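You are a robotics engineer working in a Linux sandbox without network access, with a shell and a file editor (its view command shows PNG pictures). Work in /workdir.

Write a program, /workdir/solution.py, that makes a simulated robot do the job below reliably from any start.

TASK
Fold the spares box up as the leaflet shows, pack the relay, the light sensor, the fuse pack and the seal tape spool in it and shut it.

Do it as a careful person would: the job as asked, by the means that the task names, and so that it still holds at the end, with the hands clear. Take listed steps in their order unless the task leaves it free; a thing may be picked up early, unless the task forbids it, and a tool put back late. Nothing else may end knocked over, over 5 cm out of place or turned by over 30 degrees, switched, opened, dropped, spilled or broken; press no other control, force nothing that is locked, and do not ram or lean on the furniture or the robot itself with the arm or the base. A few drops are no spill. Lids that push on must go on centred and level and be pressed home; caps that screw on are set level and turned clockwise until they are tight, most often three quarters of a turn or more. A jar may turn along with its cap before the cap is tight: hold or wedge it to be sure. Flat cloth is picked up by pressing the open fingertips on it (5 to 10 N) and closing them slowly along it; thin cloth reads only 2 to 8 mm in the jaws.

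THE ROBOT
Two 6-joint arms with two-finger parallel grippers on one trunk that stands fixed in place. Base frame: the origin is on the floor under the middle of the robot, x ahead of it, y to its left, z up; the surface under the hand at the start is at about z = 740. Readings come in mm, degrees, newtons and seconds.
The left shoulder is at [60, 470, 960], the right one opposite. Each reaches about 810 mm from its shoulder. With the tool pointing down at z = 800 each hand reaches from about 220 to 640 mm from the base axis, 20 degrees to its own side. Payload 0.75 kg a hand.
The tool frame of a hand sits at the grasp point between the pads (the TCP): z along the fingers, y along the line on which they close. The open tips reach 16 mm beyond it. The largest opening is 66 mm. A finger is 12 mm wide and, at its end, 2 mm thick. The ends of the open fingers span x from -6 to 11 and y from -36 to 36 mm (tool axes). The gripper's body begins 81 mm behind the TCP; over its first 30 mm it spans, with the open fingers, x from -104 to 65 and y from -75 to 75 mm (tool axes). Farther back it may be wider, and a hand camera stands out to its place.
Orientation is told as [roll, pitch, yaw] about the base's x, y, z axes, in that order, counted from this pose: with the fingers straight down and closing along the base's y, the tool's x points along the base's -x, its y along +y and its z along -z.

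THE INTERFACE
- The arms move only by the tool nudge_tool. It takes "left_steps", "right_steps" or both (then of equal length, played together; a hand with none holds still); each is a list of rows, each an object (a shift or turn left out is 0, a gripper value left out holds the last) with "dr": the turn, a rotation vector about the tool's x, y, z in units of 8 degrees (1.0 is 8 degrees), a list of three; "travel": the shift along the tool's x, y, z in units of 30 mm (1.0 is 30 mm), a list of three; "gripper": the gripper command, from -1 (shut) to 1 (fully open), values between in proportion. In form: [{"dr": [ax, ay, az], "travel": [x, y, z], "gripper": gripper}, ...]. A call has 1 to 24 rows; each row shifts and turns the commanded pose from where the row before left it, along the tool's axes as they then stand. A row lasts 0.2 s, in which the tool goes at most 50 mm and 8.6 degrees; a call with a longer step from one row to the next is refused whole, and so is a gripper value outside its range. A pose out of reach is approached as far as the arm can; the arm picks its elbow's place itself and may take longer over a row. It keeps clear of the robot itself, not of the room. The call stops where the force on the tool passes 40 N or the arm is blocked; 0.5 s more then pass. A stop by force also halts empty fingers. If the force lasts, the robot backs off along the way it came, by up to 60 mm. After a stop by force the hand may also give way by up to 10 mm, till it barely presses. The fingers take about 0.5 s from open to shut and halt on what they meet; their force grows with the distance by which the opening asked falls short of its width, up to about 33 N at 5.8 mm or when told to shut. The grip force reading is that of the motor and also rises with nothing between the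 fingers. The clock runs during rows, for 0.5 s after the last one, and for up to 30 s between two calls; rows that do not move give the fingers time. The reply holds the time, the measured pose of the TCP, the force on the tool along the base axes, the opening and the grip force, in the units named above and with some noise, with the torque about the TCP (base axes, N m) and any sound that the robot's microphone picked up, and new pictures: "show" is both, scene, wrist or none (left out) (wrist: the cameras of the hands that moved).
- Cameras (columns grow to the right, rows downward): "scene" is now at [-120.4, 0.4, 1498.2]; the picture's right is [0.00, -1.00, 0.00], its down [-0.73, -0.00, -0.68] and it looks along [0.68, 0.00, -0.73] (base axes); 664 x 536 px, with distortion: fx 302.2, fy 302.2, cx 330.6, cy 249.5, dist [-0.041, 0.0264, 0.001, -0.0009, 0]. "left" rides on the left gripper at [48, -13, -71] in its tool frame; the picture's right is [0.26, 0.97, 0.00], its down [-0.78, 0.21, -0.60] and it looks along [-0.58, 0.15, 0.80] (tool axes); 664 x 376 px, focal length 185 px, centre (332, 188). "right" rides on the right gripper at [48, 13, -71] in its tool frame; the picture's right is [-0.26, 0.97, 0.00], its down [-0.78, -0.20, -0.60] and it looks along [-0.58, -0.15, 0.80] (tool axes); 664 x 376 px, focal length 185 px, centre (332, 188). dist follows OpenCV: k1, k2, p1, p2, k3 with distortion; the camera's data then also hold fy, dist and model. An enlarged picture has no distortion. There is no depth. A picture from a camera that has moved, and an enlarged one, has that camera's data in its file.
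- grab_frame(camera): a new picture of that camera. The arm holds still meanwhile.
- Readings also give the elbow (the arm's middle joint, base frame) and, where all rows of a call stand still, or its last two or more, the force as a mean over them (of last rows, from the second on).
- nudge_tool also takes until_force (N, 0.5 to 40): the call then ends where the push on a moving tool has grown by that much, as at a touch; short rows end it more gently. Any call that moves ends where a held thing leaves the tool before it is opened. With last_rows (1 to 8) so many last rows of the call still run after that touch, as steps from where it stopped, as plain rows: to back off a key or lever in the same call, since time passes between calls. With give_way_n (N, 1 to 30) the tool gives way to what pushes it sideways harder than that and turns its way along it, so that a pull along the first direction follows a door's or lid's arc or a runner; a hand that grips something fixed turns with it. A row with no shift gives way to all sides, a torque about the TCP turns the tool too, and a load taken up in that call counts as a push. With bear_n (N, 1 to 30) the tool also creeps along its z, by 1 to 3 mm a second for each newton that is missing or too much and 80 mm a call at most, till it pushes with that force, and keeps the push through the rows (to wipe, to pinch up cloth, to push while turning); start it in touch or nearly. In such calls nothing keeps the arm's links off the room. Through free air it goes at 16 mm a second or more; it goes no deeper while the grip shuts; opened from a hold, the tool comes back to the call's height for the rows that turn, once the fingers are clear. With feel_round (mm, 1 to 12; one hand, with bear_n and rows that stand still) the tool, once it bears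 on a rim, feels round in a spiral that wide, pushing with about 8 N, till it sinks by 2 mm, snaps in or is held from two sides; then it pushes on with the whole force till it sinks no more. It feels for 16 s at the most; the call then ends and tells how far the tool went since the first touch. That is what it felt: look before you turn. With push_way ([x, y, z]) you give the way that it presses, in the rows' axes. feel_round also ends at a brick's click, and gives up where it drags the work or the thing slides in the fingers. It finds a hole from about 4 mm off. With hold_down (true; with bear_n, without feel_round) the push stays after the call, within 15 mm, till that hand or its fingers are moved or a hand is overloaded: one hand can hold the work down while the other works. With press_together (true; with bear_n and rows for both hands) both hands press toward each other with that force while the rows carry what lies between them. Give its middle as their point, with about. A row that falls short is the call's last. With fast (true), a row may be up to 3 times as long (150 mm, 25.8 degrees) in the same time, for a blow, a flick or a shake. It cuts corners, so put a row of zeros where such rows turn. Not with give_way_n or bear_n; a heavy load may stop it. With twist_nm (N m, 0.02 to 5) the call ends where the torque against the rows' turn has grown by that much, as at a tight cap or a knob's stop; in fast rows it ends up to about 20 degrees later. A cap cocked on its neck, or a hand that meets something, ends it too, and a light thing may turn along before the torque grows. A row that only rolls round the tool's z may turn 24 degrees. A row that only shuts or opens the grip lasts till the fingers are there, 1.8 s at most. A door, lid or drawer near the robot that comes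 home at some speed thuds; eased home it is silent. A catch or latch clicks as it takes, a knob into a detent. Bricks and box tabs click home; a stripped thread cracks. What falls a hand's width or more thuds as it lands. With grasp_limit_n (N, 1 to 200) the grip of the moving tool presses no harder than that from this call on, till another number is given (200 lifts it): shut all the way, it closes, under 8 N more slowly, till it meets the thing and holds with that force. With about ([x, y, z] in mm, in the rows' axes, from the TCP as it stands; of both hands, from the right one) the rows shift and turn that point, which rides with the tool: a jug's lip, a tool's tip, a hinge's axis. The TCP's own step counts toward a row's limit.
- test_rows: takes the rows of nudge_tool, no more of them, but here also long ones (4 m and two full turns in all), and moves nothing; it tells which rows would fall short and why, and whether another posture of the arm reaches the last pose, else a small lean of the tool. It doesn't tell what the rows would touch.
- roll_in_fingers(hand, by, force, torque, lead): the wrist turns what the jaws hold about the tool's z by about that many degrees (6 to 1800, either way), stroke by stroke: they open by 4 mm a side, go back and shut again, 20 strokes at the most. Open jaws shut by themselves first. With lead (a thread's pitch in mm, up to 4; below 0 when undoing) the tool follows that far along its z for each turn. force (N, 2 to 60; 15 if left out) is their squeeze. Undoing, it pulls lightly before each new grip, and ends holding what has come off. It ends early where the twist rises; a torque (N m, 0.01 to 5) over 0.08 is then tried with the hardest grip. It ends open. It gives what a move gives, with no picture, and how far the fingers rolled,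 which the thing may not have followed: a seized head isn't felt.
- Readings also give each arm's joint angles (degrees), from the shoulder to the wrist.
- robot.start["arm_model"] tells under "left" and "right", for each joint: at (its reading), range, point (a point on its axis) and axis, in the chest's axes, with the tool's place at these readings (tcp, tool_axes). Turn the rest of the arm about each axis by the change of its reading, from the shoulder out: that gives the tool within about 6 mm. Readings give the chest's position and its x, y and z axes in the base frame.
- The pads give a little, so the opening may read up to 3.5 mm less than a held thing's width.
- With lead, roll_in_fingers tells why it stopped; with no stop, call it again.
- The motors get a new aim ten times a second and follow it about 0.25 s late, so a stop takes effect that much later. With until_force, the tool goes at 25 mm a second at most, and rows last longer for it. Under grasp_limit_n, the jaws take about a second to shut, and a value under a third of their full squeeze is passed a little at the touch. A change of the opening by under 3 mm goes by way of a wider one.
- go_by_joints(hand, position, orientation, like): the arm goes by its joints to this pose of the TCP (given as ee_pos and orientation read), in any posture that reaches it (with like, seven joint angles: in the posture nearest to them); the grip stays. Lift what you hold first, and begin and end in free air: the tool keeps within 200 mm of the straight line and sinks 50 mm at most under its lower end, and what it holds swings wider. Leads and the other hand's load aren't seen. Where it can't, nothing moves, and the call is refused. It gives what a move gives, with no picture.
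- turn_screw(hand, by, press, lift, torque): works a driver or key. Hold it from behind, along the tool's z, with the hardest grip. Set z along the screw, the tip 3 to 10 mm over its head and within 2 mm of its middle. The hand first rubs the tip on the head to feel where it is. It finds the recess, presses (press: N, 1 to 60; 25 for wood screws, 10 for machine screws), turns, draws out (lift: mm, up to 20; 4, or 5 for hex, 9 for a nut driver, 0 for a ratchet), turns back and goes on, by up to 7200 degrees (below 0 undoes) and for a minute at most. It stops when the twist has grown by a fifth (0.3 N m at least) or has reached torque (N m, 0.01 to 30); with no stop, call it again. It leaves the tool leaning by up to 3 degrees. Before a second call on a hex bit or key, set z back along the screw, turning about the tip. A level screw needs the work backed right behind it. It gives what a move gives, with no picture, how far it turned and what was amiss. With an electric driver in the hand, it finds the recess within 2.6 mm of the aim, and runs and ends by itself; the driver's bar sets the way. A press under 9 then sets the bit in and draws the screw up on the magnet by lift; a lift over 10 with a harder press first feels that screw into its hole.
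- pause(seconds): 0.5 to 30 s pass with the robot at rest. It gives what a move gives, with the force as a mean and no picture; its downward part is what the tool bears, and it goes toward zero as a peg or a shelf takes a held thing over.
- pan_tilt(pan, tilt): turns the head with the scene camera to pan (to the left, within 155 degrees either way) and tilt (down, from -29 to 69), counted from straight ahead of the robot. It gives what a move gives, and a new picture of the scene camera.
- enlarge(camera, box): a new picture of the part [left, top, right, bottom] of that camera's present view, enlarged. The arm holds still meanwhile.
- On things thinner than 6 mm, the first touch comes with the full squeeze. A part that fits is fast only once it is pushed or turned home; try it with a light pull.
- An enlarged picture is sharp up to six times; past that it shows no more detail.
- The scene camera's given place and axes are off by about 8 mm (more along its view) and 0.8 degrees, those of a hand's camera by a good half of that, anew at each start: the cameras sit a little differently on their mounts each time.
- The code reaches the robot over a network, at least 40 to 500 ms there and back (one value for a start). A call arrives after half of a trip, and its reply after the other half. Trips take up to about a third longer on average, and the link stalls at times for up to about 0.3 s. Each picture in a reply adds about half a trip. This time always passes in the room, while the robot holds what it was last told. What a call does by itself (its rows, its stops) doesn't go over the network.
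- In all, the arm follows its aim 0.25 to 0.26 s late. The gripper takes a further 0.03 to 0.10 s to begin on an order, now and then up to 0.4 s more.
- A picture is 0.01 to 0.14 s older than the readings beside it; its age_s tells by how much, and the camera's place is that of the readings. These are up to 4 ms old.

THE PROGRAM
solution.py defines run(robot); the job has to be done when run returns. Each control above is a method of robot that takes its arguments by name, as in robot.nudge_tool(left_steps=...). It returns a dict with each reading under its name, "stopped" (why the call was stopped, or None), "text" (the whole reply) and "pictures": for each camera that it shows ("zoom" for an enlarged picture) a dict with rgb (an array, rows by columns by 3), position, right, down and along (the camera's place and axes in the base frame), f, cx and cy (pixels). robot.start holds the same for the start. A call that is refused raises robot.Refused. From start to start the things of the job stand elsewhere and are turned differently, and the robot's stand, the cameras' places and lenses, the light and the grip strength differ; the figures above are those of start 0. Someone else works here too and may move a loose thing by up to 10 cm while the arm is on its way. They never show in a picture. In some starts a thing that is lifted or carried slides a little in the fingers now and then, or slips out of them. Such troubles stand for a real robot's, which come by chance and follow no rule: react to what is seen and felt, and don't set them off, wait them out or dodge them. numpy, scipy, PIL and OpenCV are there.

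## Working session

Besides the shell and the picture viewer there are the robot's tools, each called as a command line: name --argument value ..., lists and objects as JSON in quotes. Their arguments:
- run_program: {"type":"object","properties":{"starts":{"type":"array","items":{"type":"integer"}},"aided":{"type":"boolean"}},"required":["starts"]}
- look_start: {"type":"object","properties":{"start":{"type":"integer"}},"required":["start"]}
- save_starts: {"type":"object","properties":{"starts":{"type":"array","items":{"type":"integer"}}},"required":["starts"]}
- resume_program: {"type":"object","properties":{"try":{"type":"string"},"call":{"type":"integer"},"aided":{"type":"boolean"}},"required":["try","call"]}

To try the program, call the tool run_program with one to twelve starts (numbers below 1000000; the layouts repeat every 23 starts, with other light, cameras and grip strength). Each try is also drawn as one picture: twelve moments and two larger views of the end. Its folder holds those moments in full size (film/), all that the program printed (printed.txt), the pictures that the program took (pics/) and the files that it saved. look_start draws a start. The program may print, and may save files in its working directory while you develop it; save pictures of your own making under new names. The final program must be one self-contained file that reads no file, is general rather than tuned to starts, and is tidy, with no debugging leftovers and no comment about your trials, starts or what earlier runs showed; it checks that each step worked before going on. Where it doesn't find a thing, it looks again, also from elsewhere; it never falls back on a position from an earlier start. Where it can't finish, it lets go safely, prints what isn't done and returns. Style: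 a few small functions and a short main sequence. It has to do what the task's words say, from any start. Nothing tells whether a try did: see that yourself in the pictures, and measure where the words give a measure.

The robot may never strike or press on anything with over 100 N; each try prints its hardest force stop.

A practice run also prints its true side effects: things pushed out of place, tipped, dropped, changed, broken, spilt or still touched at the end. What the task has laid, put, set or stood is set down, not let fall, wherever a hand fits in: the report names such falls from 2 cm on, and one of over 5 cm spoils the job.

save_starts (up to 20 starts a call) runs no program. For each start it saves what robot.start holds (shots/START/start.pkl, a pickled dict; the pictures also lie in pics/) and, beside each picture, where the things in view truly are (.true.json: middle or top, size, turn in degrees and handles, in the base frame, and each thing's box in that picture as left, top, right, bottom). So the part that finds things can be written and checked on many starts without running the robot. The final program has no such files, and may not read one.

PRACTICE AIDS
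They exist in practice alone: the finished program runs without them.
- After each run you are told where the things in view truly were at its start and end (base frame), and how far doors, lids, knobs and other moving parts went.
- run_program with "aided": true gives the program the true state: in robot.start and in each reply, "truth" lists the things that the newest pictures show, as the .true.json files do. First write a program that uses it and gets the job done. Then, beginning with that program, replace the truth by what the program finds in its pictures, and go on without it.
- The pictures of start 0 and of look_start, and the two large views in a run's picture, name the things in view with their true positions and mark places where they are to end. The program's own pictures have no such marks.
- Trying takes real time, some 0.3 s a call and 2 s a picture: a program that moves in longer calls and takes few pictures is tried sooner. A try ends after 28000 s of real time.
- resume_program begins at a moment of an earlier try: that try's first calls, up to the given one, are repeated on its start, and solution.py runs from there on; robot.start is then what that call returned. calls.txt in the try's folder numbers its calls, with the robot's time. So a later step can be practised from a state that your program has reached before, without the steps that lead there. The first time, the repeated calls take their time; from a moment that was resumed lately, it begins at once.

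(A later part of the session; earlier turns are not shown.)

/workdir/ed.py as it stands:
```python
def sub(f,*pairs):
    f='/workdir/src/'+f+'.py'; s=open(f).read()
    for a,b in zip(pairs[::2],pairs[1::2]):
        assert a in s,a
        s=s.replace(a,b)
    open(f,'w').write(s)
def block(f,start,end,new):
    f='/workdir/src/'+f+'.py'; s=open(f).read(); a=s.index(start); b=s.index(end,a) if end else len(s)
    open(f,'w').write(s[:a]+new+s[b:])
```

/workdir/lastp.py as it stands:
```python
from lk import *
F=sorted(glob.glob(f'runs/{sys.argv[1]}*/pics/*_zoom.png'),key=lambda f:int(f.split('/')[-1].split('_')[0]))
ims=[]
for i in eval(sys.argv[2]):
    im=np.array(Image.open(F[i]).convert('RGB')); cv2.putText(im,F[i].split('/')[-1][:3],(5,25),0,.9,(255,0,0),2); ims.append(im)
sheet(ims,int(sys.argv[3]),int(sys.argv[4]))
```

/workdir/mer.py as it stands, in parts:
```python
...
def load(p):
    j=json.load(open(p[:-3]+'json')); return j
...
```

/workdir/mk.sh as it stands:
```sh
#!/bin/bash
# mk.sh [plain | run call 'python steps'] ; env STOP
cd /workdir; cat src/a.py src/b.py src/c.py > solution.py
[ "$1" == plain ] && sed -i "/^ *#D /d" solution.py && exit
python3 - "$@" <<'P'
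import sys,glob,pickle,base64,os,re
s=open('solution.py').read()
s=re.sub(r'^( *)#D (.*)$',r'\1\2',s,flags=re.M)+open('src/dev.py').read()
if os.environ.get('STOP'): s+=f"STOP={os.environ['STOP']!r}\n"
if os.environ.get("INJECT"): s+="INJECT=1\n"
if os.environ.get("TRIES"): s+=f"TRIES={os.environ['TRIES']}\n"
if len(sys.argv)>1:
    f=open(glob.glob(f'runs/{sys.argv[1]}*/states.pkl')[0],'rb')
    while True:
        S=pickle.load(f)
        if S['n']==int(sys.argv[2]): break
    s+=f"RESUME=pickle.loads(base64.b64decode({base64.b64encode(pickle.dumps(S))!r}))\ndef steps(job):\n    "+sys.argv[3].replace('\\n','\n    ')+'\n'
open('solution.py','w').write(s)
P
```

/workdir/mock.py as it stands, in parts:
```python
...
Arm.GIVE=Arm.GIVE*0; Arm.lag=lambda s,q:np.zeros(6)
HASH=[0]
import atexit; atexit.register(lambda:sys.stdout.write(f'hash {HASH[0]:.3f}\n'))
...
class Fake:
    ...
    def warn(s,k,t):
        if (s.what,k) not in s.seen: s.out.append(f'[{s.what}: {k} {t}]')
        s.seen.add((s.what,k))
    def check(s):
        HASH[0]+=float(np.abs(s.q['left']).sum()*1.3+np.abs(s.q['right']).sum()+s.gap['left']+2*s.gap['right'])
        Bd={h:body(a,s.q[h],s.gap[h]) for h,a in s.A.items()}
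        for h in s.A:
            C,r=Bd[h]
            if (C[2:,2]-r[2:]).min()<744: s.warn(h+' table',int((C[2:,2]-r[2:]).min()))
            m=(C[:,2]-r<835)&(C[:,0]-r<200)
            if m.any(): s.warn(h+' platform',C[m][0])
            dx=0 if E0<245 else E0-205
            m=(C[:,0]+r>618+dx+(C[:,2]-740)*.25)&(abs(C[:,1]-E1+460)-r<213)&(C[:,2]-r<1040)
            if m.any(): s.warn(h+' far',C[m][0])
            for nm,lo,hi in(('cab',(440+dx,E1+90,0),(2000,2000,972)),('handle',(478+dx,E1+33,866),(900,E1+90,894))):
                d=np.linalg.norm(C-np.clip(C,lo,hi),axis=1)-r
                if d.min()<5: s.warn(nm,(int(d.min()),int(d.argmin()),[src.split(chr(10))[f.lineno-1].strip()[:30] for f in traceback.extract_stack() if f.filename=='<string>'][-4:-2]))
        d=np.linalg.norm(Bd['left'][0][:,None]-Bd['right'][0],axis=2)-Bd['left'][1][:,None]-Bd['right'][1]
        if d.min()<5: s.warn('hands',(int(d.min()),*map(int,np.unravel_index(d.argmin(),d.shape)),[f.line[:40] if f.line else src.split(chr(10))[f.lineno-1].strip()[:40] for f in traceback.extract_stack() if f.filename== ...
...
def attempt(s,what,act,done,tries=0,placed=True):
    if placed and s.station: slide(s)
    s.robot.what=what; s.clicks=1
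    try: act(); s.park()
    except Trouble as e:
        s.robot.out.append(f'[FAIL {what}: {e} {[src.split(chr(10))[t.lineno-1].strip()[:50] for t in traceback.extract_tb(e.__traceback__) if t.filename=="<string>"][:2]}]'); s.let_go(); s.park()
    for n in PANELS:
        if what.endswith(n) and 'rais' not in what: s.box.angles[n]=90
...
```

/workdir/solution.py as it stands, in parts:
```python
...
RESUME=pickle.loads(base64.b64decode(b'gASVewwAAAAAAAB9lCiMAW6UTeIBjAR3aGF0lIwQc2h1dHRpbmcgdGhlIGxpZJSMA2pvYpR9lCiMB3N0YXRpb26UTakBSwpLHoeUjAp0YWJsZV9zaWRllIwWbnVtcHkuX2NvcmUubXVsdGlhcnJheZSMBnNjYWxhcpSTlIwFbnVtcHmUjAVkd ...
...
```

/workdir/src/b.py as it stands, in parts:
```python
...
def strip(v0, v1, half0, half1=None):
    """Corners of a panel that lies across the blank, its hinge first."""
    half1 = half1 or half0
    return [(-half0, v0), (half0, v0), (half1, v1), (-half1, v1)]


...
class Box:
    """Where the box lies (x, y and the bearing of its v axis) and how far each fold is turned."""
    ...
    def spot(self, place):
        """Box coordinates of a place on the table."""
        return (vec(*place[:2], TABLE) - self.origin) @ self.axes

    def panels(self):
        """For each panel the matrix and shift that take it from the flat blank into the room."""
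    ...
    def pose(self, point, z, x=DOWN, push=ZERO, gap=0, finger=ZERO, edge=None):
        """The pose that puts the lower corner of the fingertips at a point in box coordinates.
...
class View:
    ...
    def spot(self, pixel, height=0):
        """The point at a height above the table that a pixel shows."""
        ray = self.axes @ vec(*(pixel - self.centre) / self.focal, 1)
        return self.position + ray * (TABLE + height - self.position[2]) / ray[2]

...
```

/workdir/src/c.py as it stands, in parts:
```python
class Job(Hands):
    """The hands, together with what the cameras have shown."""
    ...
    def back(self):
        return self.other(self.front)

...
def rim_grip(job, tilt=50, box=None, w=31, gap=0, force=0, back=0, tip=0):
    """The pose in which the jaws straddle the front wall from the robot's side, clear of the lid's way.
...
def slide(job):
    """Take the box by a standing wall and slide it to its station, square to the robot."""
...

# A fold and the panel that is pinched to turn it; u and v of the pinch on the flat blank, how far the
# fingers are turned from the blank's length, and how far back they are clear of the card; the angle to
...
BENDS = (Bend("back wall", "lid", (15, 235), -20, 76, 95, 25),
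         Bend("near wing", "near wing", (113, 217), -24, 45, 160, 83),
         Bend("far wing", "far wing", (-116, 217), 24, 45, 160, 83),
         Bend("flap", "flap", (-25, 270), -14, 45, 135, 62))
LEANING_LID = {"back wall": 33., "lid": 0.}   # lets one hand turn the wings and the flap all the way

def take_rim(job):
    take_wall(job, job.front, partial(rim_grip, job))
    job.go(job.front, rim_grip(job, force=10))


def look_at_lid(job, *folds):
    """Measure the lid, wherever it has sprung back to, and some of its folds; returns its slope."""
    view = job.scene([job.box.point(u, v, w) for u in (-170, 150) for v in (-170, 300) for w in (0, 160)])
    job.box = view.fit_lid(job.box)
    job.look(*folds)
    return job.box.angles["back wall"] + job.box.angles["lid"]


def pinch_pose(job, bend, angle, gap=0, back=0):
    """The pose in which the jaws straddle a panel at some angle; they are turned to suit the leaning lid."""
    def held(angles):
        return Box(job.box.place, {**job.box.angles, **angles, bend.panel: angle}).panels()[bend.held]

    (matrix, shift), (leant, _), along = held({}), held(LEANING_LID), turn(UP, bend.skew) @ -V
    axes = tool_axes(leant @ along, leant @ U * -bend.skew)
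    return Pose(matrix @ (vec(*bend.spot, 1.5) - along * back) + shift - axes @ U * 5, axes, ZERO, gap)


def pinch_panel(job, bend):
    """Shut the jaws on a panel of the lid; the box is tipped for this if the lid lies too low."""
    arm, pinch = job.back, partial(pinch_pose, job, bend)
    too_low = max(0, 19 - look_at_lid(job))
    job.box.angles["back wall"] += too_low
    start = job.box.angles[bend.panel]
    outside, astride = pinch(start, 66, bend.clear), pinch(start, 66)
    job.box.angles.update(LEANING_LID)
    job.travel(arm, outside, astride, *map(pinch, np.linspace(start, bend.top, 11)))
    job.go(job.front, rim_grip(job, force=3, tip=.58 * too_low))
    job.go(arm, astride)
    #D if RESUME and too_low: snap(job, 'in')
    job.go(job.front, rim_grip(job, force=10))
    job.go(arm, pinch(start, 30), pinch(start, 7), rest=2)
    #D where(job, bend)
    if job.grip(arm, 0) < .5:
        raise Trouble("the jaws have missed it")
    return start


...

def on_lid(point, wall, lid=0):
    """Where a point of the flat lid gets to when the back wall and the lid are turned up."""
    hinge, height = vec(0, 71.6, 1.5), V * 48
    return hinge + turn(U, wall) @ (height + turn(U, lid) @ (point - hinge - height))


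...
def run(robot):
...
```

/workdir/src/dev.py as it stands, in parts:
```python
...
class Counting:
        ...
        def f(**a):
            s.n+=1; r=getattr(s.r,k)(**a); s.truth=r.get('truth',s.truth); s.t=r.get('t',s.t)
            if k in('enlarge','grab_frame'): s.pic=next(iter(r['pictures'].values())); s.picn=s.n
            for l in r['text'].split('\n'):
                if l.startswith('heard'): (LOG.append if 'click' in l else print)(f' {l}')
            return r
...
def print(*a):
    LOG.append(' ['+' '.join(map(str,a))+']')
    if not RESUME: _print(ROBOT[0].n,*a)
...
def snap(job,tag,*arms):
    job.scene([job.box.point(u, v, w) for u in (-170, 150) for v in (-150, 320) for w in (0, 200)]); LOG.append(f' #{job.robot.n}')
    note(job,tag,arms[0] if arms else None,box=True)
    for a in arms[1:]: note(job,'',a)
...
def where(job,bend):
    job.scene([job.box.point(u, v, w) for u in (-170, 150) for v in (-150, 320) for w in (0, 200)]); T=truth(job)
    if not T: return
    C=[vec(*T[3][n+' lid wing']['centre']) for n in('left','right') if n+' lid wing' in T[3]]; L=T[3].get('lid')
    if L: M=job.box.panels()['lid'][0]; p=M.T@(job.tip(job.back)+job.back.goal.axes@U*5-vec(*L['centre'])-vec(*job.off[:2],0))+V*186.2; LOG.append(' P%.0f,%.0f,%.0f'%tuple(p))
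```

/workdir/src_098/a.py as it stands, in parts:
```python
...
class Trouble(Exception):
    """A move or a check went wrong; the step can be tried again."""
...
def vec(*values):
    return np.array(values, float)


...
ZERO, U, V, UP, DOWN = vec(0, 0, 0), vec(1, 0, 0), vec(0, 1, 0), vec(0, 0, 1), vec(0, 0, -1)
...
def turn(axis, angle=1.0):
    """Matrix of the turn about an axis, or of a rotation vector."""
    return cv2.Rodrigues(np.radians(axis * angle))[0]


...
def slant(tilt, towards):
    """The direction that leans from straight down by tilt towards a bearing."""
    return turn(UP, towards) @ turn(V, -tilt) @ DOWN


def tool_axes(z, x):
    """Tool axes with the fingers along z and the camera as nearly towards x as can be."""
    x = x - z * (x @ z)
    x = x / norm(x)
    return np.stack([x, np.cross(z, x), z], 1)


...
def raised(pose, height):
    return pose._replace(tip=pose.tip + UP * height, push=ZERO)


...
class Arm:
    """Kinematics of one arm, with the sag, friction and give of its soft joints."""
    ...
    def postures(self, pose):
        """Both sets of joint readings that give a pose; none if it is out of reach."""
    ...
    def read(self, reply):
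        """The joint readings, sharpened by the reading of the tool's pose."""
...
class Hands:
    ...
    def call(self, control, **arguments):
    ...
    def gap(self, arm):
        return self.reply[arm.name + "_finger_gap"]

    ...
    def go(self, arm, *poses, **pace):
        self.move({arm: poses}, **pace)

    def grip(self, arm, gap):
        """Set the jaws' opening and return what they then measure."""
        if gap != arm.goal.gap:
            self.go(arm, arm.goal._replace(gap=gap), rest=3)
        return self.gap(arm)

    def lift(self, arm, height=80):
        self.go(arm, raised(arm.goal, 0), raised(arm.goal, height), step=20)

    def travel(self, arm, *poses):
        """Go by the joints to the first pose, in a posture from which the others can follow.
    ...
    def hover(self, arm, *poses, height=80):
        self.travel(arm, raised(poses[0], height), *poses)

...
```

```bash
cd /workdir && grep -h "folding flap" runs/091*/log.txt | grep -o "fl:[0-9]*" | tr '\n' ' '; python3 - <<'P'
from ed import *
sub('c',
'(113, 217), -24, 45, 160, 83)','(110, 217), -24, 45, 135, 91)',
'(-116, 217), 24, 45, 160, 83)','(-110, 217), 24, 45, 135, 91)')
block('c','def pinch_panel','def on_lid','''def turn_panel(job, bend):
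    """Pinch a panel of the lid and turn its fold; the box is tipped for this if the lid lies too low."""
    arm, pinch = job.back, partial(pinch_pose, job, bend)
    too_low = max(0, 19 - look_at_lid(job))
    job.box.angles["back wall"] += too_low
    start, rest = job.box.angles[bend.panel], .57 * bend.top
    outside, astride = pinch(start, 66, bend.clear), pinch(start, 66)
    job.box.angles.update(LEANING_LID)
    job.travel(arm, outside, astride, *map(pinch, np.linspace(start, bend.top, 11)))
    job.go(job.front, rim_grip(job, force=3, tip=.58 * too_low))
    job.go(arm, astride)
    job.go(job.front, rim_grip(job, force=10))
    job.go(arm, pinch(start, 30), pinch(start, 7), rest=2)
    #D where(job, bend)
    if job.grip(arm, 0) < .5:
        raise Trouble("the jaws have missed it")
    job.go(arm, *map(pinch, np.linspace(start, bend.top, 11)))
    job.call("pause", seconds=8)
    #D snap(job, 'top%.1f' % job.gap(arm), arm)
    job.box.angles[bend.panel] = rest
    job.go(arm, *map(pinch, np.linspace(bend.top, rest, 5)))
    job.grip(arm, 24)
    job.go(arm, pinch(rest, 24, back=80))


def nip_wing(job, bend):
    """Overbend a standing wing between one finger outside it and one under the lid."""
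    def nip(u, angle, gap, back=0):
        return pinch_pose(job, bend._replace(spot=(u * np.sign(bend.spot[0]), 205)), angle, gap, back)

    way = nip(82, -45, 66, back=90), nip(82, -45, 66), nip(67, -40, 48), nip(62, -10, 12)
    job.travel(job.back, *way)
    #D if RESUME: job.go(job.back, way[1]); snap(job, 'n1', job.back); job.go(job.back, way[2]); snap(job, 'n2', job.back); job.go(job.back, way[1])
    job.go(job.back, *way[1:])
    job.call("pause", seconds=8)
    #D snap(job, 'nip%.1f' % job.gap(job.back), job.back)
    job.go(job.back, *way[-2::-1])


def bend_panel(job, bend):
    """Make a fold of the lid while the other hand keeps the box in place."""
    def act():
        take_rim(job)
        turn_panel(job, bend)
        if "wing" in bend.panel:
            nip_wing(job, bend)
        job.grip(job.front, 44)
        job.lift(job.front)

    def done():
        look_at_lid(job, bend.panel)
        return job.box.angles[bend.panel] > bend.least

    attempt(job, "folding the " + bend.panel, act, done)


''')
P
sed -n 60,140p mock.py; for e in "" "FLIP=1" "SIDE=400"; do env $e SL=52,38 python3 mock.py "[0,3,18]" | tail -12; done
```

```text
fl:18 fl:80 fl:18 fl:79 fl:20 fl:80 fl:20 fl:76 fl:20 fl:77 fl:20 fl:80 fl:21 fl:78 fl:21 fl:76 fl:22 fl:79 fl:19 fl:78     def pause(s,seconds): s.t+=seconds; return s.rd()
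class View:
    def __init__(s,*a): pass
    def find(s,spare,near=None): return vec(*LAY[spare.name])
misplacement=lambda *a:(0,0); Job.look=lambda s,*a:0; look_at_lid=lambda j,*a:j.box.angles.update({"back wall":0 if j.box.angles["back wall"]<1 else SL[int(j.box.angles["near wing"]>1)]}) or j.box.angles["back wall"]; stays_shut=lambda j:1; SL=eval(os.environ.get("SL","55,38")); Job.overview=lambda s:View(); Job.wrist=lambda s,a:(View(),0,0); Job.press=lambda *a:0
def attempt(s,what,act,done,tries=0,placed=True):
    if placed and s.station: slide(s)
    s.robot.what=what; s.clicks=1
    try: act(); s.park()
    except Trouble as e:
        s.robot.out.append(f'[FAIL {what}: {e} {[src.split(chr(10))[t.lineno-1].strip()[:50] for t in traceback.extract_tb(e.__traceback__) if t.filename=="<string>"][:2]}]'); s.let_go(); s.park()
    for n in PANELS:
        if what.endswith(n) and 'rais' not in what: s.box.angles[n]=90
_cr=crease
def crease(job,f):
    if 0: job.robot.out.append(f'{f.panel[0]}{"F" if f.arm is job.front else "K"}{f.lean}/{f.spot[:2]}:{room_for(job,f):.0f}@{job.box.place[:2]}')
    _cr(job,f)
def calibrate(job):
    x,y,a=LAY['spares box']; job.box=Box((x,y,wrap(a+90))); job.table_edge,job.table_side=E0,E1; job.robot.what='cal'
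    k=[len(list(survey(job,a))) for a in job.arms]
    if min(k)<7: job.robot.out.append(str(k))
_cg=choose_grasp
def choose_grasp(*a):
    g=_cg(*a)
    if g[4] or g[0]<5: a[0].robot.out.append(f'{a[1].name[:4]}{g[2]},{g[4]}r{g[0]:.0f}')
    return g
_drag=drag
def drag(job,place,way):
    _drag(job,place,way); job.robot.out.append(f'drag{place[:2]}{way[:2]}')
    for k,v in LAY.items():
        if norm(vec(*v)[:2]-place[:2])<1: LAY[k]=(v[0]+way[0],v[1]+way[1],v[2])
import builtins; out=print
for N in eval(sys.argv[1]):
    LAY=pickle.load(open('lay.pkl','rb'))[N]; E0,E1=EDGES[N]
    if SIDE: LAY={k:(v[0],v[1]+SIDE-E1,v[2]) for k,v in LAY.items()}; E1=SIDE
    if FLIP: LAY={k:(v[0],2*(E1-460)-v[1],180-v[2]) for k,v in LAY.items()}
    f=Fake(); builtins.print=lambda *a:0
    run(f); out(N,E1,' '.join(dict.fromkeys(f.out)))
0 424 [folding the far wing: right far [ 704. -246.  997.]]
3 467 ligh25,0r0 [folding the far wing: handle (-7, 16, ['job.travel(job.back, *way)', 'self.swing(arm, poses[0], q)'])] [folding the far wing: cab (1, 16, ['job.travel(job.back, *way)', 'self.swing(arm, poses[0], q)'])]
18 421 [9, 6] [folding the far wing: cab (-4, 16, ['job.travel(job.back, *way)', 'self.swing(arm, poses[0], q)'])] [folding the far wing: handle (-8, 15, ['job.travel(job.back, *way)', 'self.swing(arm, poses[0], q)'])]
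hash 6164515.150
0 424 fuse25,0r2 [folding the far wing: cab (-4, 16, ['job.travel(job.back, *way)', 'self.swing(arm, poses[0], q)'])] [folding the far wing: handle (-8, 15, ['job.travel(job.back, *way)', 'self.swing(arm, poses[0], q)'])]
3 467 ligh25,0r0
18 421 [6, 8] seal20,8r10 [folding the far wing: right far [ 704. -246.  997.]]
hash 6166859.215
0 400 ligh10,0r4 [folding the far wing: right far [ 706. -259.  979.]]
3 400 [8, 6] ligh25,-8r4 [folding the far wing: cab (-4, 16, ['job.travel(job.back, *way)', 'self.swing(arm, poses[0], q)'])] [folding the far wing: handle (-8, 15, ['job.travel(job.back, *way)', 'self.swing(arm, poses[0], q)'])]
18 400 [folding the far wing: cab (-4, 16, ['job.travel(job.back, *way)', 'self.swing(arm, poses[0], q)'])] [folding the far wing: handle (-8, 15, ['job.travel(job.back, *way)', 'self.swing(arm, poses[0], q)'])]
hash 6099251.218
```

```bash
cd /workdir && grep -n "def nip_wing" -A14 src/c.py && cat > r4.py <<'P'
import sys
src=''.join(open(f'src/{k}.py').read() for k in 'abc'); exec(src)
np.set_printoptions(precision=0,suppress=True,linewidth=200)
for way,y in (-90,-55),(90,55),(90,10):
    job=Job.__new__(Job); job.arms=Arm('left',1),Arm('right',-1); job.box=Box((405,y,way)); job.box.angles.update(LEANING_LID)
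    for bend in BENDS[1:3]:
        print(way,y,bend.panel)
        def nip(u, angle, gap, back=0): return pinch_pose(job, bend._replace(spot=(u * np.sign(bend.spot[0]), 205)), angle, gap, back)
        for nm,p in [('p0',pinch_pose(job,bend,0)),('p77b',pinch_pose(job,bend,77,back=80)),('p135',pinch_pose(job,bend,135)),('n0',nip(82,-45,66,90)),('n1',nip(82,-45,66)),('n3',nip(62,-10,12))]:
            print('  ',nm,p.tip,*job.back.postures(p))
P
python3 r4.py
```

```text
777:def nip_wing(job, bend):
778-    """Overbend a standing wing between one finger outside it and one under the lid."""
779-    def nip(u, angle, gap, back=0):
780-        return pinch_pose(job, bend._replace(spot=(u * np.sign(bend.spot[0]), 205)), angle, gap, back)
781-
782-    way = nip(82, -45, 66, back=90), nip(82, -45, 66), nip(67, -40, 48), nip(62, -10, 12)
783-    job.travel(job.back, *way)
784-    #D if RESUME: job.go(job.back, way[1]); snap(job, 'n1', job.back); job.go(job.back, way[2]); snap(job, 'n2', job.back); job.go(job.back, way[1])
785-    job.go(job.back, *way[1:])
786-    job.call("pause", seconds=8)
787-    #D snap(job, 'nip%.1f' % job.gap(job.back), job.back)
788-    job.go(job.back, *way[-2::-1])
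789-
790-
791-def bend_panel(job, bend):
-90 -55 near wing
   p0 [ 300. -250.  822.] [  20.   17.  160.  136.   58. -102.] [ 20.  17. 160. -44. -58.  78.]
   p77b [ 310. -282.  907.] [ 17. -11. 138.  44.  46.  67.] [  17.  -11.  138. -136.  -46. -113.]
   p135 [ 340. -241.  836.] [ 16.  20. 119.  50.  61. 109.] [  16.   20.  119. -130.  -61.  -71.]
   n0 [ 300. -321.  841.] [ -16.   28.  154.   92.   75. -144.] [-16.  28. 154. -88. -75.  36.]
   n1 [ 326. -238.  818.] [   9.   35.  148.  117.   76. -144.] [  9.  35. 148. -63. -76.  36.]
   n3 [ 347. -238.  819.] [  16.   23.  150.  130.   60. -108.] [ 16.  23. 150. -50. -60.  72.]
-90 -55 far wing
   p0 [ 510. -250.  822.] [  6.  56.  64.  53.  92. 158.] [   6.   56.   64. -127.  -92.  -22.]
   p77b [ 500. -282.  907.] [ 9. 27. 86. 36. 72. 96.] [   9.   27.   86. -144.  -72.  -84.]
   p135 [ 470. -241.  836.] [ 16.  21. 118.  72.  32.   8.] [  16.   21.  118. -108.  -32. -172.]
   n0 [ 510. -321.  841.] [  -6.   55.   74.   64.   98. -171.] [  -6.   55.   74. -116.  -98.    9.]
   n1 [ 484. -238.  818.] [   4.   54.   82.   70.   89. -175.] [   4.   54.   82. -110.  -89.    5.]
   n3 [ 463. -238.  819.] [  7.  49.  82.  58.  87. 159.] [   7.   49.   82. -122.  -87.  -21.]
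90 55 near wing
   p0 [300. 250. 822.] [ -20.   17.  160. -136.   58.  102.] [-20.  17. 160.  44. -58. -78.]
   p77b [310. 282. 907.] [-17. -11. 138. -44.  46. -67.] [-17. -11. 138. 136. -46. 113.]
   p135 [340. 241. 836.] [ -16.   20.  119.  -50.   61. -109.] [-16.  20. 119. 130. -61.  71.]
   n0 [300. 321. 841.] [ 16.  28. 154. -92.  75. 144.] [ 16.  28. 154.  88. -75. -36.]
   n1 [326. 238. 818.] [  -9.   35.  148. -117.   76.  144.] [ -9.  35. 148.  63. -76. -36.]
   n3 [347. 238. 819.] [ -16.   23.  150. -130.   60.  108.] [-16.  23. 150.  50. -60. -72.]
90 55 far wing
   p0 [510. 250. 822.] [  -6.   56.   64.  -53.   92. -158.] [ -6.  56.  64. 127. -92.  22.]
   p77b [500. 282. 907.] [ -9.  27.  86. -36.  72. -96.] [ -9.  27.  86. 144. -72.  84.]
   p135 [470. 241. 836.] [-16.  21. 118. -72.  32.  -8.] [-16.  21. 118. 108. -32. 172.]
   n0 [510. 321. 841.] [  6.  55.  74. -64.  98. 171.] [  6.  55.  74. 116. -98.  -9.]
   n1 [484. 238. 818.] [ -4.  54.  82. -70.  89. 175.] [ -4.  54.  82. 110. -89.  -5.]
   n3 [463. 238. 819.] [  -7.   49.   82.  -58.   87. -159.] [ -7.  49.  82. 122. -87.  21.]
90 10 near wing
   p0 [300. 205. 822.] [ -33.   18.  156. -149.   55.  101.] [-33.  18. 156.  31. -55. -79.]
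   p77b [310. 237. 907.] [-26.  -8. 135. -44.  41. -75.] [-26.  -8. 135. 136. -41. 105.]
   p135 [340. 196. 836.] [ -23.   22.  116.  -52.   58. -114.] [-23.  22. 116. 128. -58.  66.]
   n0 [300. 276. 841.] [   2.   28.  155. -106.   76.  145.] [  2.  28. 155.  74. -76. -35.]
   n1 [326. 193. 818.] [ -21.   35.  146. -128.   75.  142.] [-21.  35. 146.  52. -75. -38.]
   n3 [347. 193. 819.] [ -27.   24.  147. -140.   57.  107.] [-27.  24. 147.  40. -57. -73.]
90 10 far wing
   p0 [510. 205. 822.] [ -10.   57.   62.  -56.   89. -162.] [-10.  57.  62. 124. -89.  18.]
   p77b [500. 237. 907.] [ -14.   28.   83.  -36.   70. -101.] [-14.  28.  83. 144. -70.  79.]
   p135 [470. 196. 836.] [-22.  23. 114. -72.  29. -14.] [-22.  23. 114. 108. -29. 166.]
   n0 [510. 276. 841.] [  1.  55.  75. -67.  94. 170.] [  1.  55.  75. 113. -94. -10.]
   n1 [484. 193. 818.] [ -9.  55.  80. -74.  85. 173.] [ -9.  55.  80. 106. -85.  -7.]
   n3 [463. 193. 819.] [ -12.   50.   79.  -61.   84. -162.] [-12.  50.  79. 119. -84.  18.]
```

```bash
cd /workdir && python3 - <<'P'
from ed import *
block('c','# A fold and the panel that is pinched','LEANING_LID =','''# A fold and the panel that is pinched to turn it; the sign of u; u and v of the pinch on the flat blank, how
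# far the fingers are turned from the blank's length, and how far back they are clear of the card; the angle
# to which the fold is turned, and the least that it has to keep in the end.
Bend = namedtuple("Bend", "panel held sign spot skew clear top least")
BENDS = (Bend("back wall", "lid", 1, (15, 235), 20, 76, 95, 25),
         Bend("near wing", "near wing", 1, (110, 217), 24, 45, 135, 91),
         Bend("far wing", "far wing", -1, (110, 217), 24, 45, 135, 91),
         Bend("flap", "flap", 1, (-25, 270), 14, 45, 135, 62))
''')
sub('c','''    (matrix, shift), (leant, _), along = held({}), held(LEANING_LID), turn(UP, bend.skew) @ -V
    axes = tool_axes(leant @ along, leant @ U * -bend.skew)
''','''    (matrix, shift), (leant, _), along = held({}), held(LEANING_LID), turn(DOWN, bend.skew) @ -V
    axes = tool_axes(leant @ along, leant @ U)
''','''        return Box(job.box.place, {**job.box.angles, **angles, bend.panel: angle}).panels()[bend.held]
''','''        matrix, shift = Box(job.box.place, {**job.box.angles, **angles, bend.panel: angle}).panels()[bend.held]
        return matrix * (bend.sign, 1, 1), shift
''','bend._replace(spot=(u * np.sign(bend.spot[0]), 205))','bend._replace(spot=(u, 205), skew=-20)',
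'nip(82, -45, 66, back=90), nip(82, -45, 66), nip(67, -40, 48), nip(62, -10, 12)','nip(82, 135, 66, back=90), nip(82, 135, 66), nip(97, 140, 48), nip(102, 170, 12)')
P
for e in "" "FLIP=1" "SIDE=400"; do env $e SL=45,38 python3 mock.py "[0,3,18]" | tail -12; done;  TRIES=1 ./mk.sh 108_start20 389 'for b in BENDS[1:3]: bend_panel(job,b)'
```

```text
0 424 [folding the near wing: right platform [ 215. -435.  812.]]
3 467 ligh25,0r0 [folding the near wing: left platform [215. 435. 812.]] [folding the far wing: handle (0, 16, ['job.travel(job.back, *way)', 'self.swing(arm, poses[0], q)'])] [folding the far wing: cab (1, 16, ['job.travel(job.back, *way)', 'self.swing(arm, poses[0], q)'])]
18 421 [9, 6] [folding the near wing: left platform [215. 411. 812.]] [folding the far wing: cab (-4, 16, ['job.travel(job.back, *way)', 'self.swing(arm, poses[0], q)'])] [folding the far wing: handle (-5, 15, ['job.travel(job.back, *way)', 'self.swing(arm, poses[0], q)'])]
hash 6130273.923
0 424 fuse25,0r2 [folding the near wing: left platform [215. 414. 812.]] [folding the far wing: cab (-4, 16, ['job.travel(job.back, *way)', 'self.swing(arm, poses[0], q)'])] [folding the far wing: handle (-5, 15, ['job.travel(job.back, *way)', 'self.swing(arm, poses[0], q)'])]
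3 467 ligh25,0r0 [folding the near wing: right platform [ 215. -435.  812.]]
18 421 [6, 8] seal20,8r10 [folding the near wing: right platform [ 215. -435.  812.]]
hash 6135137.859
0 400 ligh10,0r4 [folding the near wing: right platform [ 215. -435.  812.]]
3 400 [8, 6] ligh25,-8r4 [folding the near wing: left platform [221. 389. 821.]] [folding the far wing: cab (-4, 16, ['job.travel(job.back, *way)', 'self.swing(arm, poses[0], q)'])] [folding the far wing: handle (-5, 15, ['job.travel(job.back, *way)', 'self.swing(arm, poses[0], q)'])]
18 400 [folding the near wing: left platform [221. 389. 821.]] [folding the far wing: cab (-4, 16, ['job.travel(job.back, *way)', 'self.swing(arm, poses[0], q)'])] [folding the far wing: handle (-5, 15, ['job.travel(job.back, *way)', 'self.swing(arm, poses[0], q)'])]
hash 6065711.737
```

```bash
cd /workdir && python3 - <<'P'
from ed import *
block('c','    way = nip(82, 135','def bend_panel','''    way = nip(62, 135, 66, back=60), nip(76, 135, 66), nip(97, 140, 48), nip(102, 170, 12)
    #D if RESUME: job.go(job.back, way[0]); snap(job, 'n0', job.back); job.go(job.back, way[1]); snap(job, 'n1', job.back); job.go(job.back, way[2]); snap(job, 'n2', job.back); job.go(job.back, way[1])
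    job.go(job.back, *way)
    job.call("pause", seconds=8)
    #D snap(job, 'nip%.1f' % job.gap(job.back), job.back)
    job.go(job.back, *way[-2::-1], raised(way[0], 60))


''')
sub('c','skew=-20','skew=-10')
P
for e in "" "FLIP=1" "SIDE=400"; do env $e SL=45,38 python3 mock.py "[0,3,18]" | tail -12; done;  TRIES=1 ./mk.sh 108_start20 389 'for b in BENDS[1:3]: bend_panel(job,b)'
```

```text
0 424 
3 467 ligh25,0r0 [folding the far wing: handle (-9, 16, ['job.go(job.back, *way)', 'self.move({arm: poses}, **pace'])]
18 421 [9, 6] [folding the far wing: handle (0, 15, ['job.go(job.back, *way)', 'self.move({arm: poses}, **pace'])]
hash 6130288.036
0 424 fuse25,0r2 [folding the far wing: handle (0, 15, ['job.go(job.back, *way)', 'self.move({arm: poses}, **pace'])]
3 467 ligh25,0r0
18 421 [6, 8] seal20,8r10
hash 6137240.327
0 400 ligh10,0r4
3 400 [8, 6] ligh25,-8r4 [folding the far wing: handle (0, 15, ['job.go(job.back, *way)', 'self.move({arm: poses}, **pace'])]
18 400 [folding the far wing: handle (0, 15, ['job.go(job.back, *way)', 'self.move({arm: poses}, **pace'])]
hash 6066545.239
```

```bash
cd /workdir && python3 - <<'P'
from ed import *
sub('c','nip(62, 135, 66, back=60), nip(76, 135, 66)','nip(52, 135, 24, back=30), nip(70, 135, 66)','skew=-10','skew=-15')
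P
for e in "" "FLIP=1" "SIDE=400"; do env $e SL=45,38 python3 mock.py "[0,3,18]" | tail -12; done;  TRIES=1 ./mk.sh 108_start20 389 'for b in BENDS[1:3]: bend_panel(job,b)'
```

```text
0 424 [folding the near wing: right platform [ 215. -396.  788.]]
3 467 ligh25,0r0 [folding the near wing: left platform [215. 396. 788.]] [folding the far wing: handle (-6, 16, ['job.go(job.back, *way)', 'self.move({arm: poses}, **pace'])]
18 421 [9, 6] [folding the near wing: left platform [215. 372. 788.]] [folding the far wing: handle (-7, 16, ['job.go(job.back, *way)', 'self.move({arm: poses}, **pace'])]
hash 6121329.456
0 424 fuse25,0r2 [folding the near wing: left platform [215. 375. 788.]] [folding the far wing: handle (-7, 16, ['job.go(job.back, *way)', 'self.move({arm: poses}, **pace'])]
3 467 ligh25,0r0 [folding the near wing: right platform [ 215. -396.  788.]]
18 421 [6, 8] seal20,8r10 [folding the near wing: right platform [ 215. -396.  788.]]
hash 6121996.852
0 400 ligh10,0r4 [folding the near wing: right platform [ 215. -396.  788.]]
3 400 [8, 6] ligh25,-8r4 [folding the near wing: left platform [215. 351. 788.]] [folding the far wing: handle (-7, 16, ['job.go(job.back, *way)', 'self.move({arm: poses}, **pace'])]
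18 400 [folding the near wing: left platform [215. 351. 788.]] [folding the far wing: handle (-7, 16, ['job.go(job.back, *way)', 'self.move({arm: poses}, **pace'])]
hash 6058325.856
```

```bash
cd /workdir && for s in -5 0; do sed -i -E "s/\(u, 205\), skew=-?[0-9]+/(u, 205), skew=$s/" src/c.py; echo skew $s; for e in "" "FLIP=1" "SIDE=400"; do env $e SL=45,38 python3 mock.py "[0,3,18]" | grep -v hash; done; done;  TRIES=1 ./mk.sh 108_start20 389 'for b in BENDS[1:3]: bend_panel(job,b)'
```

```text
skew -5
0 424 
3 467 ligh25,0r0 [folding the far wing: handle (4, 16, ['job.go(job.back, *way)', 'self.move({arm: poses}, **pace'])]
18 421 [9, 6] [folding the far wing: handle (-11, 16, ['job.go(job.back, *way)', 'self.move({arm: poses}, **pace'])]
0 424 fuse25,0r2 [folding the far wing: handle (-11, 16, ['job.go(job.back, *way)', 'self.move({arm: poses}, **pace'])]
3 467 ligh25,0r0
18 421 [6, 8] seal20,8r10
0 400 ligh10,0r4
3 400 [8, 6] ligh25,-8r4 [folding the far wing: handle (-11, 16, ['job.go(job.back, *way)', 'self.move({arm: poses}, **pace'])]
18 400 [folding the far wing: handle (-11, 16, ['job.go(job.back, *way)', 'self.move({arm: poses}, **pace'])]
skew 0
0 424 
3 467 ligh25,0r0
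18 421 [9, 6] [folding the far wing: handle (3, 16, ['job.go(job.back, *way)', 'self.move({arm: poses}, **pace'])]
0 424 fuse25,0r2 [folding the far wing: handle (3, 16, ['job.go(job.back, *way)', 'self.move({arm: poses}, **pace'])]
3 467 ligh25,0r0
18 421 [6, 8] seal20,8r10
0 400 ligh10,0r4
3 400 [8, 6] ligh25,-8r4
18 400 [folding the far wing: handle (3, 16, ['job.go(job.back, *way)', 'self.move({arm: poses}, **pace'])]
```

```bash
cd /workdir && python3 - <<'P'
s=open('mock.py').read()
s=s.replace("                if d.min()<5: s.warn(nm,","                MIN[s.what,nm]=min(MIN.get((s.what,nm),99),d.min())\n                if d.min()<5: s.warn(nm,")
s=s.replace("HASH=[0]","HASH=[0]; MIN={}")
s=s.replace("    run(f); out(N,E1,' '.join(dict.fromkeys(f.out)))","    MIN.clear(); run(f); out(N,E1,' '.join(dict.fromkeys(f.out)),{k[0].split('the ')[-1]+'/'+k[1]:int(v) for k,v in MIN.items() if v<35})")
open('mock.py','w').write(s)
P
for s in 0 6; do sed -i -E "s/\(u, 205\), skew=-?[0-9]+/(u, 205), skew=$s/" src/c.py; echo skew $s; for e in "" "SIDE=400"; do env $e SL=45,38 python3 mock.py "[0,3,18]" | grep -v hash; done; done; python3 -c "
import pickle; E=pickle.load(open('edges.pkl','rb')); L=pickle.load(open('lay.pkl','rb')); print(E); print({k:v['spares box'] for k,v in (L.items() if isinstance(L,dict) else enumerate(L))})"
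```

```text
skew 0
0 424  {}
3 467 ligh25,0r0 {'far wing/handle': 20}
18 421 [9, 6] [folding the far wing: handle (3, 16, ['job.go(job.back, *way)', 'self.move({arm: poses}, **pace'])] {'far wing/handle': 3}
0 400 ligh10,0r4 {}
3 400 [8, 6] ligh25,-8r4 {'far wing/handle': 7}
18 400 [folding the far wing: handle (3, 16, ['job.go(job.back, *way)', 'self.move({arm: poses}, **pace'])] {'far wing/handle': 3, 'lid/cab': 15, 'lid/handle': 32}
skew 6
0 424  {}
3 467 ligh25,0r0 {}
18 421 [9, 6] {'far wing/handle': 21}
0 400 ligh10,0r4 {}
3 400 [8, 6] ligh25,-8r4 {'far wing/handle': 31}
18 400  {'far wing/handle': 21, 'lid/cab': 15, 'lid/handle': 32}
{3: (np.int64(255), np.int64(467)), 10: (np.int64(257), np.int64(466)), 11: (np.int64(256), np.int64(468)), 12: (np.int64(246), np.int64(468)), 14: (np.int64(249), np.int64(468)), 15: (np.int64(253), np.int64(466)), 16: (np.int64(225), np.int64(468)), 17: (np.int64(306), np.int64(520)), 18: (np.int64(222), np.int64(421)), 0: (np.int64(226), np.int64(424)), 1: (np.int64(255), np.int64(468)), 2: (np.int64(232), np.int64(474)), 4: (np.int64(224), np.int64(475)), 5: (np.int64(234), np.int64(424)), 6: (np.int64(218), np.int64(366)), 7: (np.int64(228), np.int64(422)), 8: (np.int64(250), np.int64(470)), 9: (np.int64(255), np.int64(470)), 13: (np.int64(242), np.int64(474)), 19: (np.int64(229), np.int64(414))}
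{0: (466, -14, 164), 1: (460, -54, -157), 2: (457, 67, 166), 3: (408, -30, 7), 4: (431, -57, 143), 5: (423, 49, 173), 6: (439, -125, 156), 7: (415, -57, -163), 8: (437, 13, 144), 9: (469, 86, 149), 10: (433, -15, -148), 11: (414, 5, 163), 12: (407, 50, -162), 13: (413, 71, 158), 14: (441, 60, -172), 15: (408, -40, -152), 16: (453, 89, 168), 17: (448, 21, -159), 18: (378, -135, 34), 19: (421, 35, 173)}
```

```bash
cd /workdir && sed -i -E "s/\(u, 205\), skew=-?[0-9]+/(u, 205), skew=8/" src/c.py; for e in "" "SIDE=400" "FLIP=1"; do env $e SL=45,38 python3 mock.py "[0,3,18]" | grep -v hash; done; TRIES=1 ./mk.sh 108_start20 389 'for b in BENDS[1:3]: bend_panel(job,b)'
```

```text
0 424  {}
3 467 ligh25,0r0 {}
18 421 [9, 6] {'far wing/handle': 27}
0 400 ligh10,0r4 {}
3 400 [8, 6] ligh25,-8r4 {}
18 400  {'far wing/handle': 27, 'lid/cab': 15, 'lid/handle': 32}
0 424 fuse25,0r2 {'far wing/handle': 27}
3 467 ligh25,0r0 {}
18 421 [6, 8] seal20,8r10 {}
```

resume_program --try "108_start20" --call 389 --aided true

```text
start 20: the program ran to its end; ended at 700 s after 39 calls; force stops 0; side effects: none; picture: runs/110_start20/film.png
truly, at the start (base frame, mm): spares box middle [363.0, -19.0, 741.0], turned -146.0 degrees; relay middle [586.0, 224.0, 750.0], turned -136.0 degrees; spares box inside top [364.0, -20.0, 743.0], turned -146.0 degrees; light sensor middle [315.0, 260.0, 749.0], turned -32.0 degrees; fuse pack middle [319.0, -283.0, 749.0], turned -98.0 degrees; seal tape spool middle [363.0, -432.0, 748.0], turned -159.0 degrees; spares box right lid wing middle [385.0, -232.0, 741.0], turned to 0.0 degrees (shut 90.0, open 0.0); spares box right back ear middle [324.0, -159.0, 741.0], turned to 0.0 degrees (shut 90.0, open 0.0);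 spares box lid middle [466.0, -174.0, 741.0], turned to -0.0 degrees (shut 90.0, open 0.0); spares box back wall middle [416.0, -98.0, 741.0], turned to -0.0 degrees (shut 90.0, open 0.0); spares box right side middle [271.0, -80.0, 741.0], turned to 0.0 degrees (shut 90.0, open 0.0); spares box lid flap middle [514.0, -245.0, 741.0], turned to 0.0 degrees (shut 90.0, open 0.0); spares box wall top middle [295.0, 84.0, 741.0], turned to -0.0 degrees (shut 90.0, open 0.0); spares box front wall middle [310.0, 61.0, 741.0], turned to -0.0 degrees (shut 90.0, open 0.0); spares box inner wall middle [280.0, 107.0, 741.0], turned to 0.0 degrees (shut 90.0, open 0.0); spares box left front ear middle [401.0, 124.0, 741.0], turned to -0.0 degrees (shut 90.0, open 0.0)
truly, at the end (base frame, mm): spares box middle [419.0, -70.0, 741.0], turned -168.0 degrees; relay middle [413.0, -30.0, 753.0], turned 109.0 degrees; spares box inside top [419.0, -71.0, 743.0], turned -168.0 degrees; light sensor middle [458.0, -51.0, 752.0], turned -79.0 degrees; fuse pack middle [375.0, -68.0, 752.0], turned -81.0 degrees; seal tape spool middle [426.0, -98.0, 751.0], turned -117.0 degrees; spares box right lid wing middle [368.0, -248.0, 817.0], turned to 79.2 degrees (shut 90.0, open 0.0); spares box lid flap middle [468.0, -309.0, 843.0], turned to 0.6 degrees (shut 90.0, open 0.0); spares box lid middle [453.0, -236.0, 800.0], turned to -2.0 degrees (shut 90.0, open 0.0); spares box right back ear middle [374.0, -149.0, 766.0], turned to 89.5 degrees (shut 90.0, open 0.0); spares box left lid wing middle [552.0, -218.0, 801.0], turned to 0.2 degrees (shut 90.0, open 0.0); spares box right side middle [334.0, -87.0, 766.0], turned to 89.1 degrees (shut 90.0, open 0.0); spares box back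 wall middle [437.0, -160.0, 754.0], turned to 31.8 degrees (shut 90.0, open 0.0); spares box left back ear middle [491.0, -125.0, 765.0], turned to 89.5 degrees (shut 90.0, open 0.0); spares box wall top middle [405.0, -3.0, 790.0], turned to 88.7 degrees (shut 90.0, open 0.0); spares box right front ear middle [348.0, -14.0, 766.0], turned to 89.6 degrees (shut 90.0, open 0.0)
truly, parts that move: spares box right lid wing turns from 90 (shut) to 0 (open) degrees: 0 at the start, -0.2 to 134.2 on the way, 79.2 at the end; spares box right back ear turns from 90 (shut) to 0 (open) degrees: 0 at the start, 0 to 89.5 on the way, 89.5 at the end; spares box lid turns from 90 (shut) to 0 (open) degrees: -0 at the start, -6.4 to 8.9 on the way, -2 at the end; spares box back wall turns from 90 (shut) to 0 (open) degrees: -0 at the start, -1 to 89.2 on the way, 31.8 at the end; spares box right side turns from 90 (shut) to 0 (open) degrees: 0 at the start, 0 to 89.6 on the way, 89.1 at the end; spares box lid flap turns from 90 (shut) to 0 (open) degrees: 0 at the start, 0 to 0.7 on the way, 0.6 at the end; spares box wall top turns from 90 (shut) to 0 (open) degrees: -0 at the start, -0 to 93.8 on the way, 88.7 at the end; spares box front wall turns from 90 (shut) to 0 (open) degrees: -0 at the start, -0 to 90.5 on the way, 89.4 at the end
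389 folding near wing: ERR[-2. -1.2 0.3] ERR[-3.7 -2. 1.2] lid46,-5 W0,0,-4 W0,-3,-2 P113,217,-1 #408 |top2.0 B-4,0,-1 e-2,0,1 F1,2,1 bw:30 li:2 nw:134 #413 |n0 B-4,0,-1 e2,0,-1 F2,1,2 bw:25 li:-3 nw:77 #415 |n1 B-13,-11,5 e-5,15,-3 F6,14,4 bw:21 li:-6 #417 |n2 B-17,-14,8 e2,5,-1 F6,6,1 bw:28 li:-4 nw:82 #421 |nip12.2 B-17,-11,7 e0,-1,-1 F2,1,1 nw:79 ERR[-3.2 -1.1 0.2] bw:32 lid37,-7 =81 [folding the near wing: not yet] [Not done folding the near wing]
428 calls 698 s
```

```bash
cd /workdir && python3 lastp.py 110 "[-7,-6,-5,-4,-3,-1]" 3 560
```

```text
(no output)
```

View /workdir/pics/m.png

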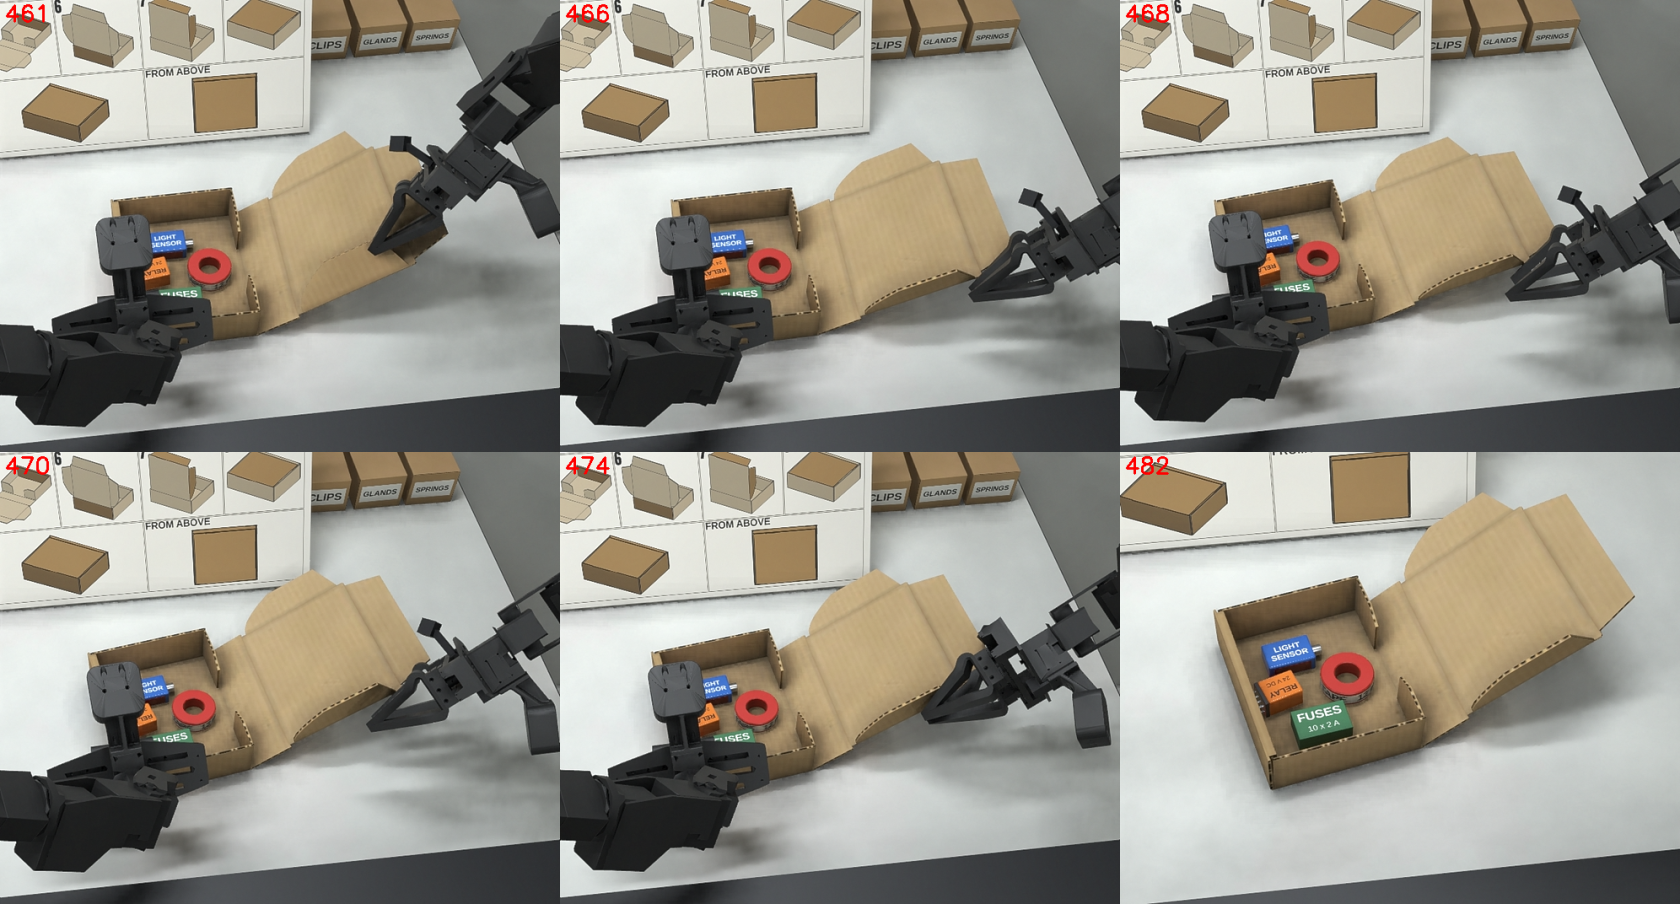

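```bash
cd /workdir && cat > rs.sh <<'P'
#!/bin/bash
# rs.sh RUN CALL  < steps
./mk.sh $1 $2 "$(python3 -c "import sys;print(sys.stdin.read().strip().replace(chr(10),chr(92)+'n'))")"
P
chmod +x rs.sh; TRIES=1 ./rs.sh 108_start20 482 <<'P'
slide(job)
arm, front = job.back, job.front
take_rim(job)
push = partial(lid_push, job.box)
job.hover(arm, push(7, 0, 195), push(20, 0, 118), push(90, 0), push(90, 90))
job.go(arm, push(7, 0, 195), push(7, 0, 118), push(20, 0, 118))
job.go(arm, push(40, 0, 120, 1), push(60, 0, 118, 1), push(80, 0, 110, 1), push(90, 0, force=2))
job.go(arm, push(90, 15, force=3), *[push(90, lid, force=2) for lid in (30, 38)], step=8); snap(job,'a38',arm,front)
job.grip(front, 22)
b=job.box.pose((20,-76,25),slant(60,110),DOWN,gap=0,edge=5)
clear = rim_grip(job, gap=22, back=50); c2=clear._replace(tip=clear.tip + job.box.axes @ vec(0, -50, 10))
job.go(front, clear, c2, b._replace(tip=b.tip+job.box.axes@vec(0,-30,0)), b, step=10); snap(job,'off',arm,front)
for a in 42,46,50,54,58:
    job.go(arm, push(90, a, force=2), step=8); snap(job,'a%d'%a,arm,front)
P
```

```text
(no output)
```

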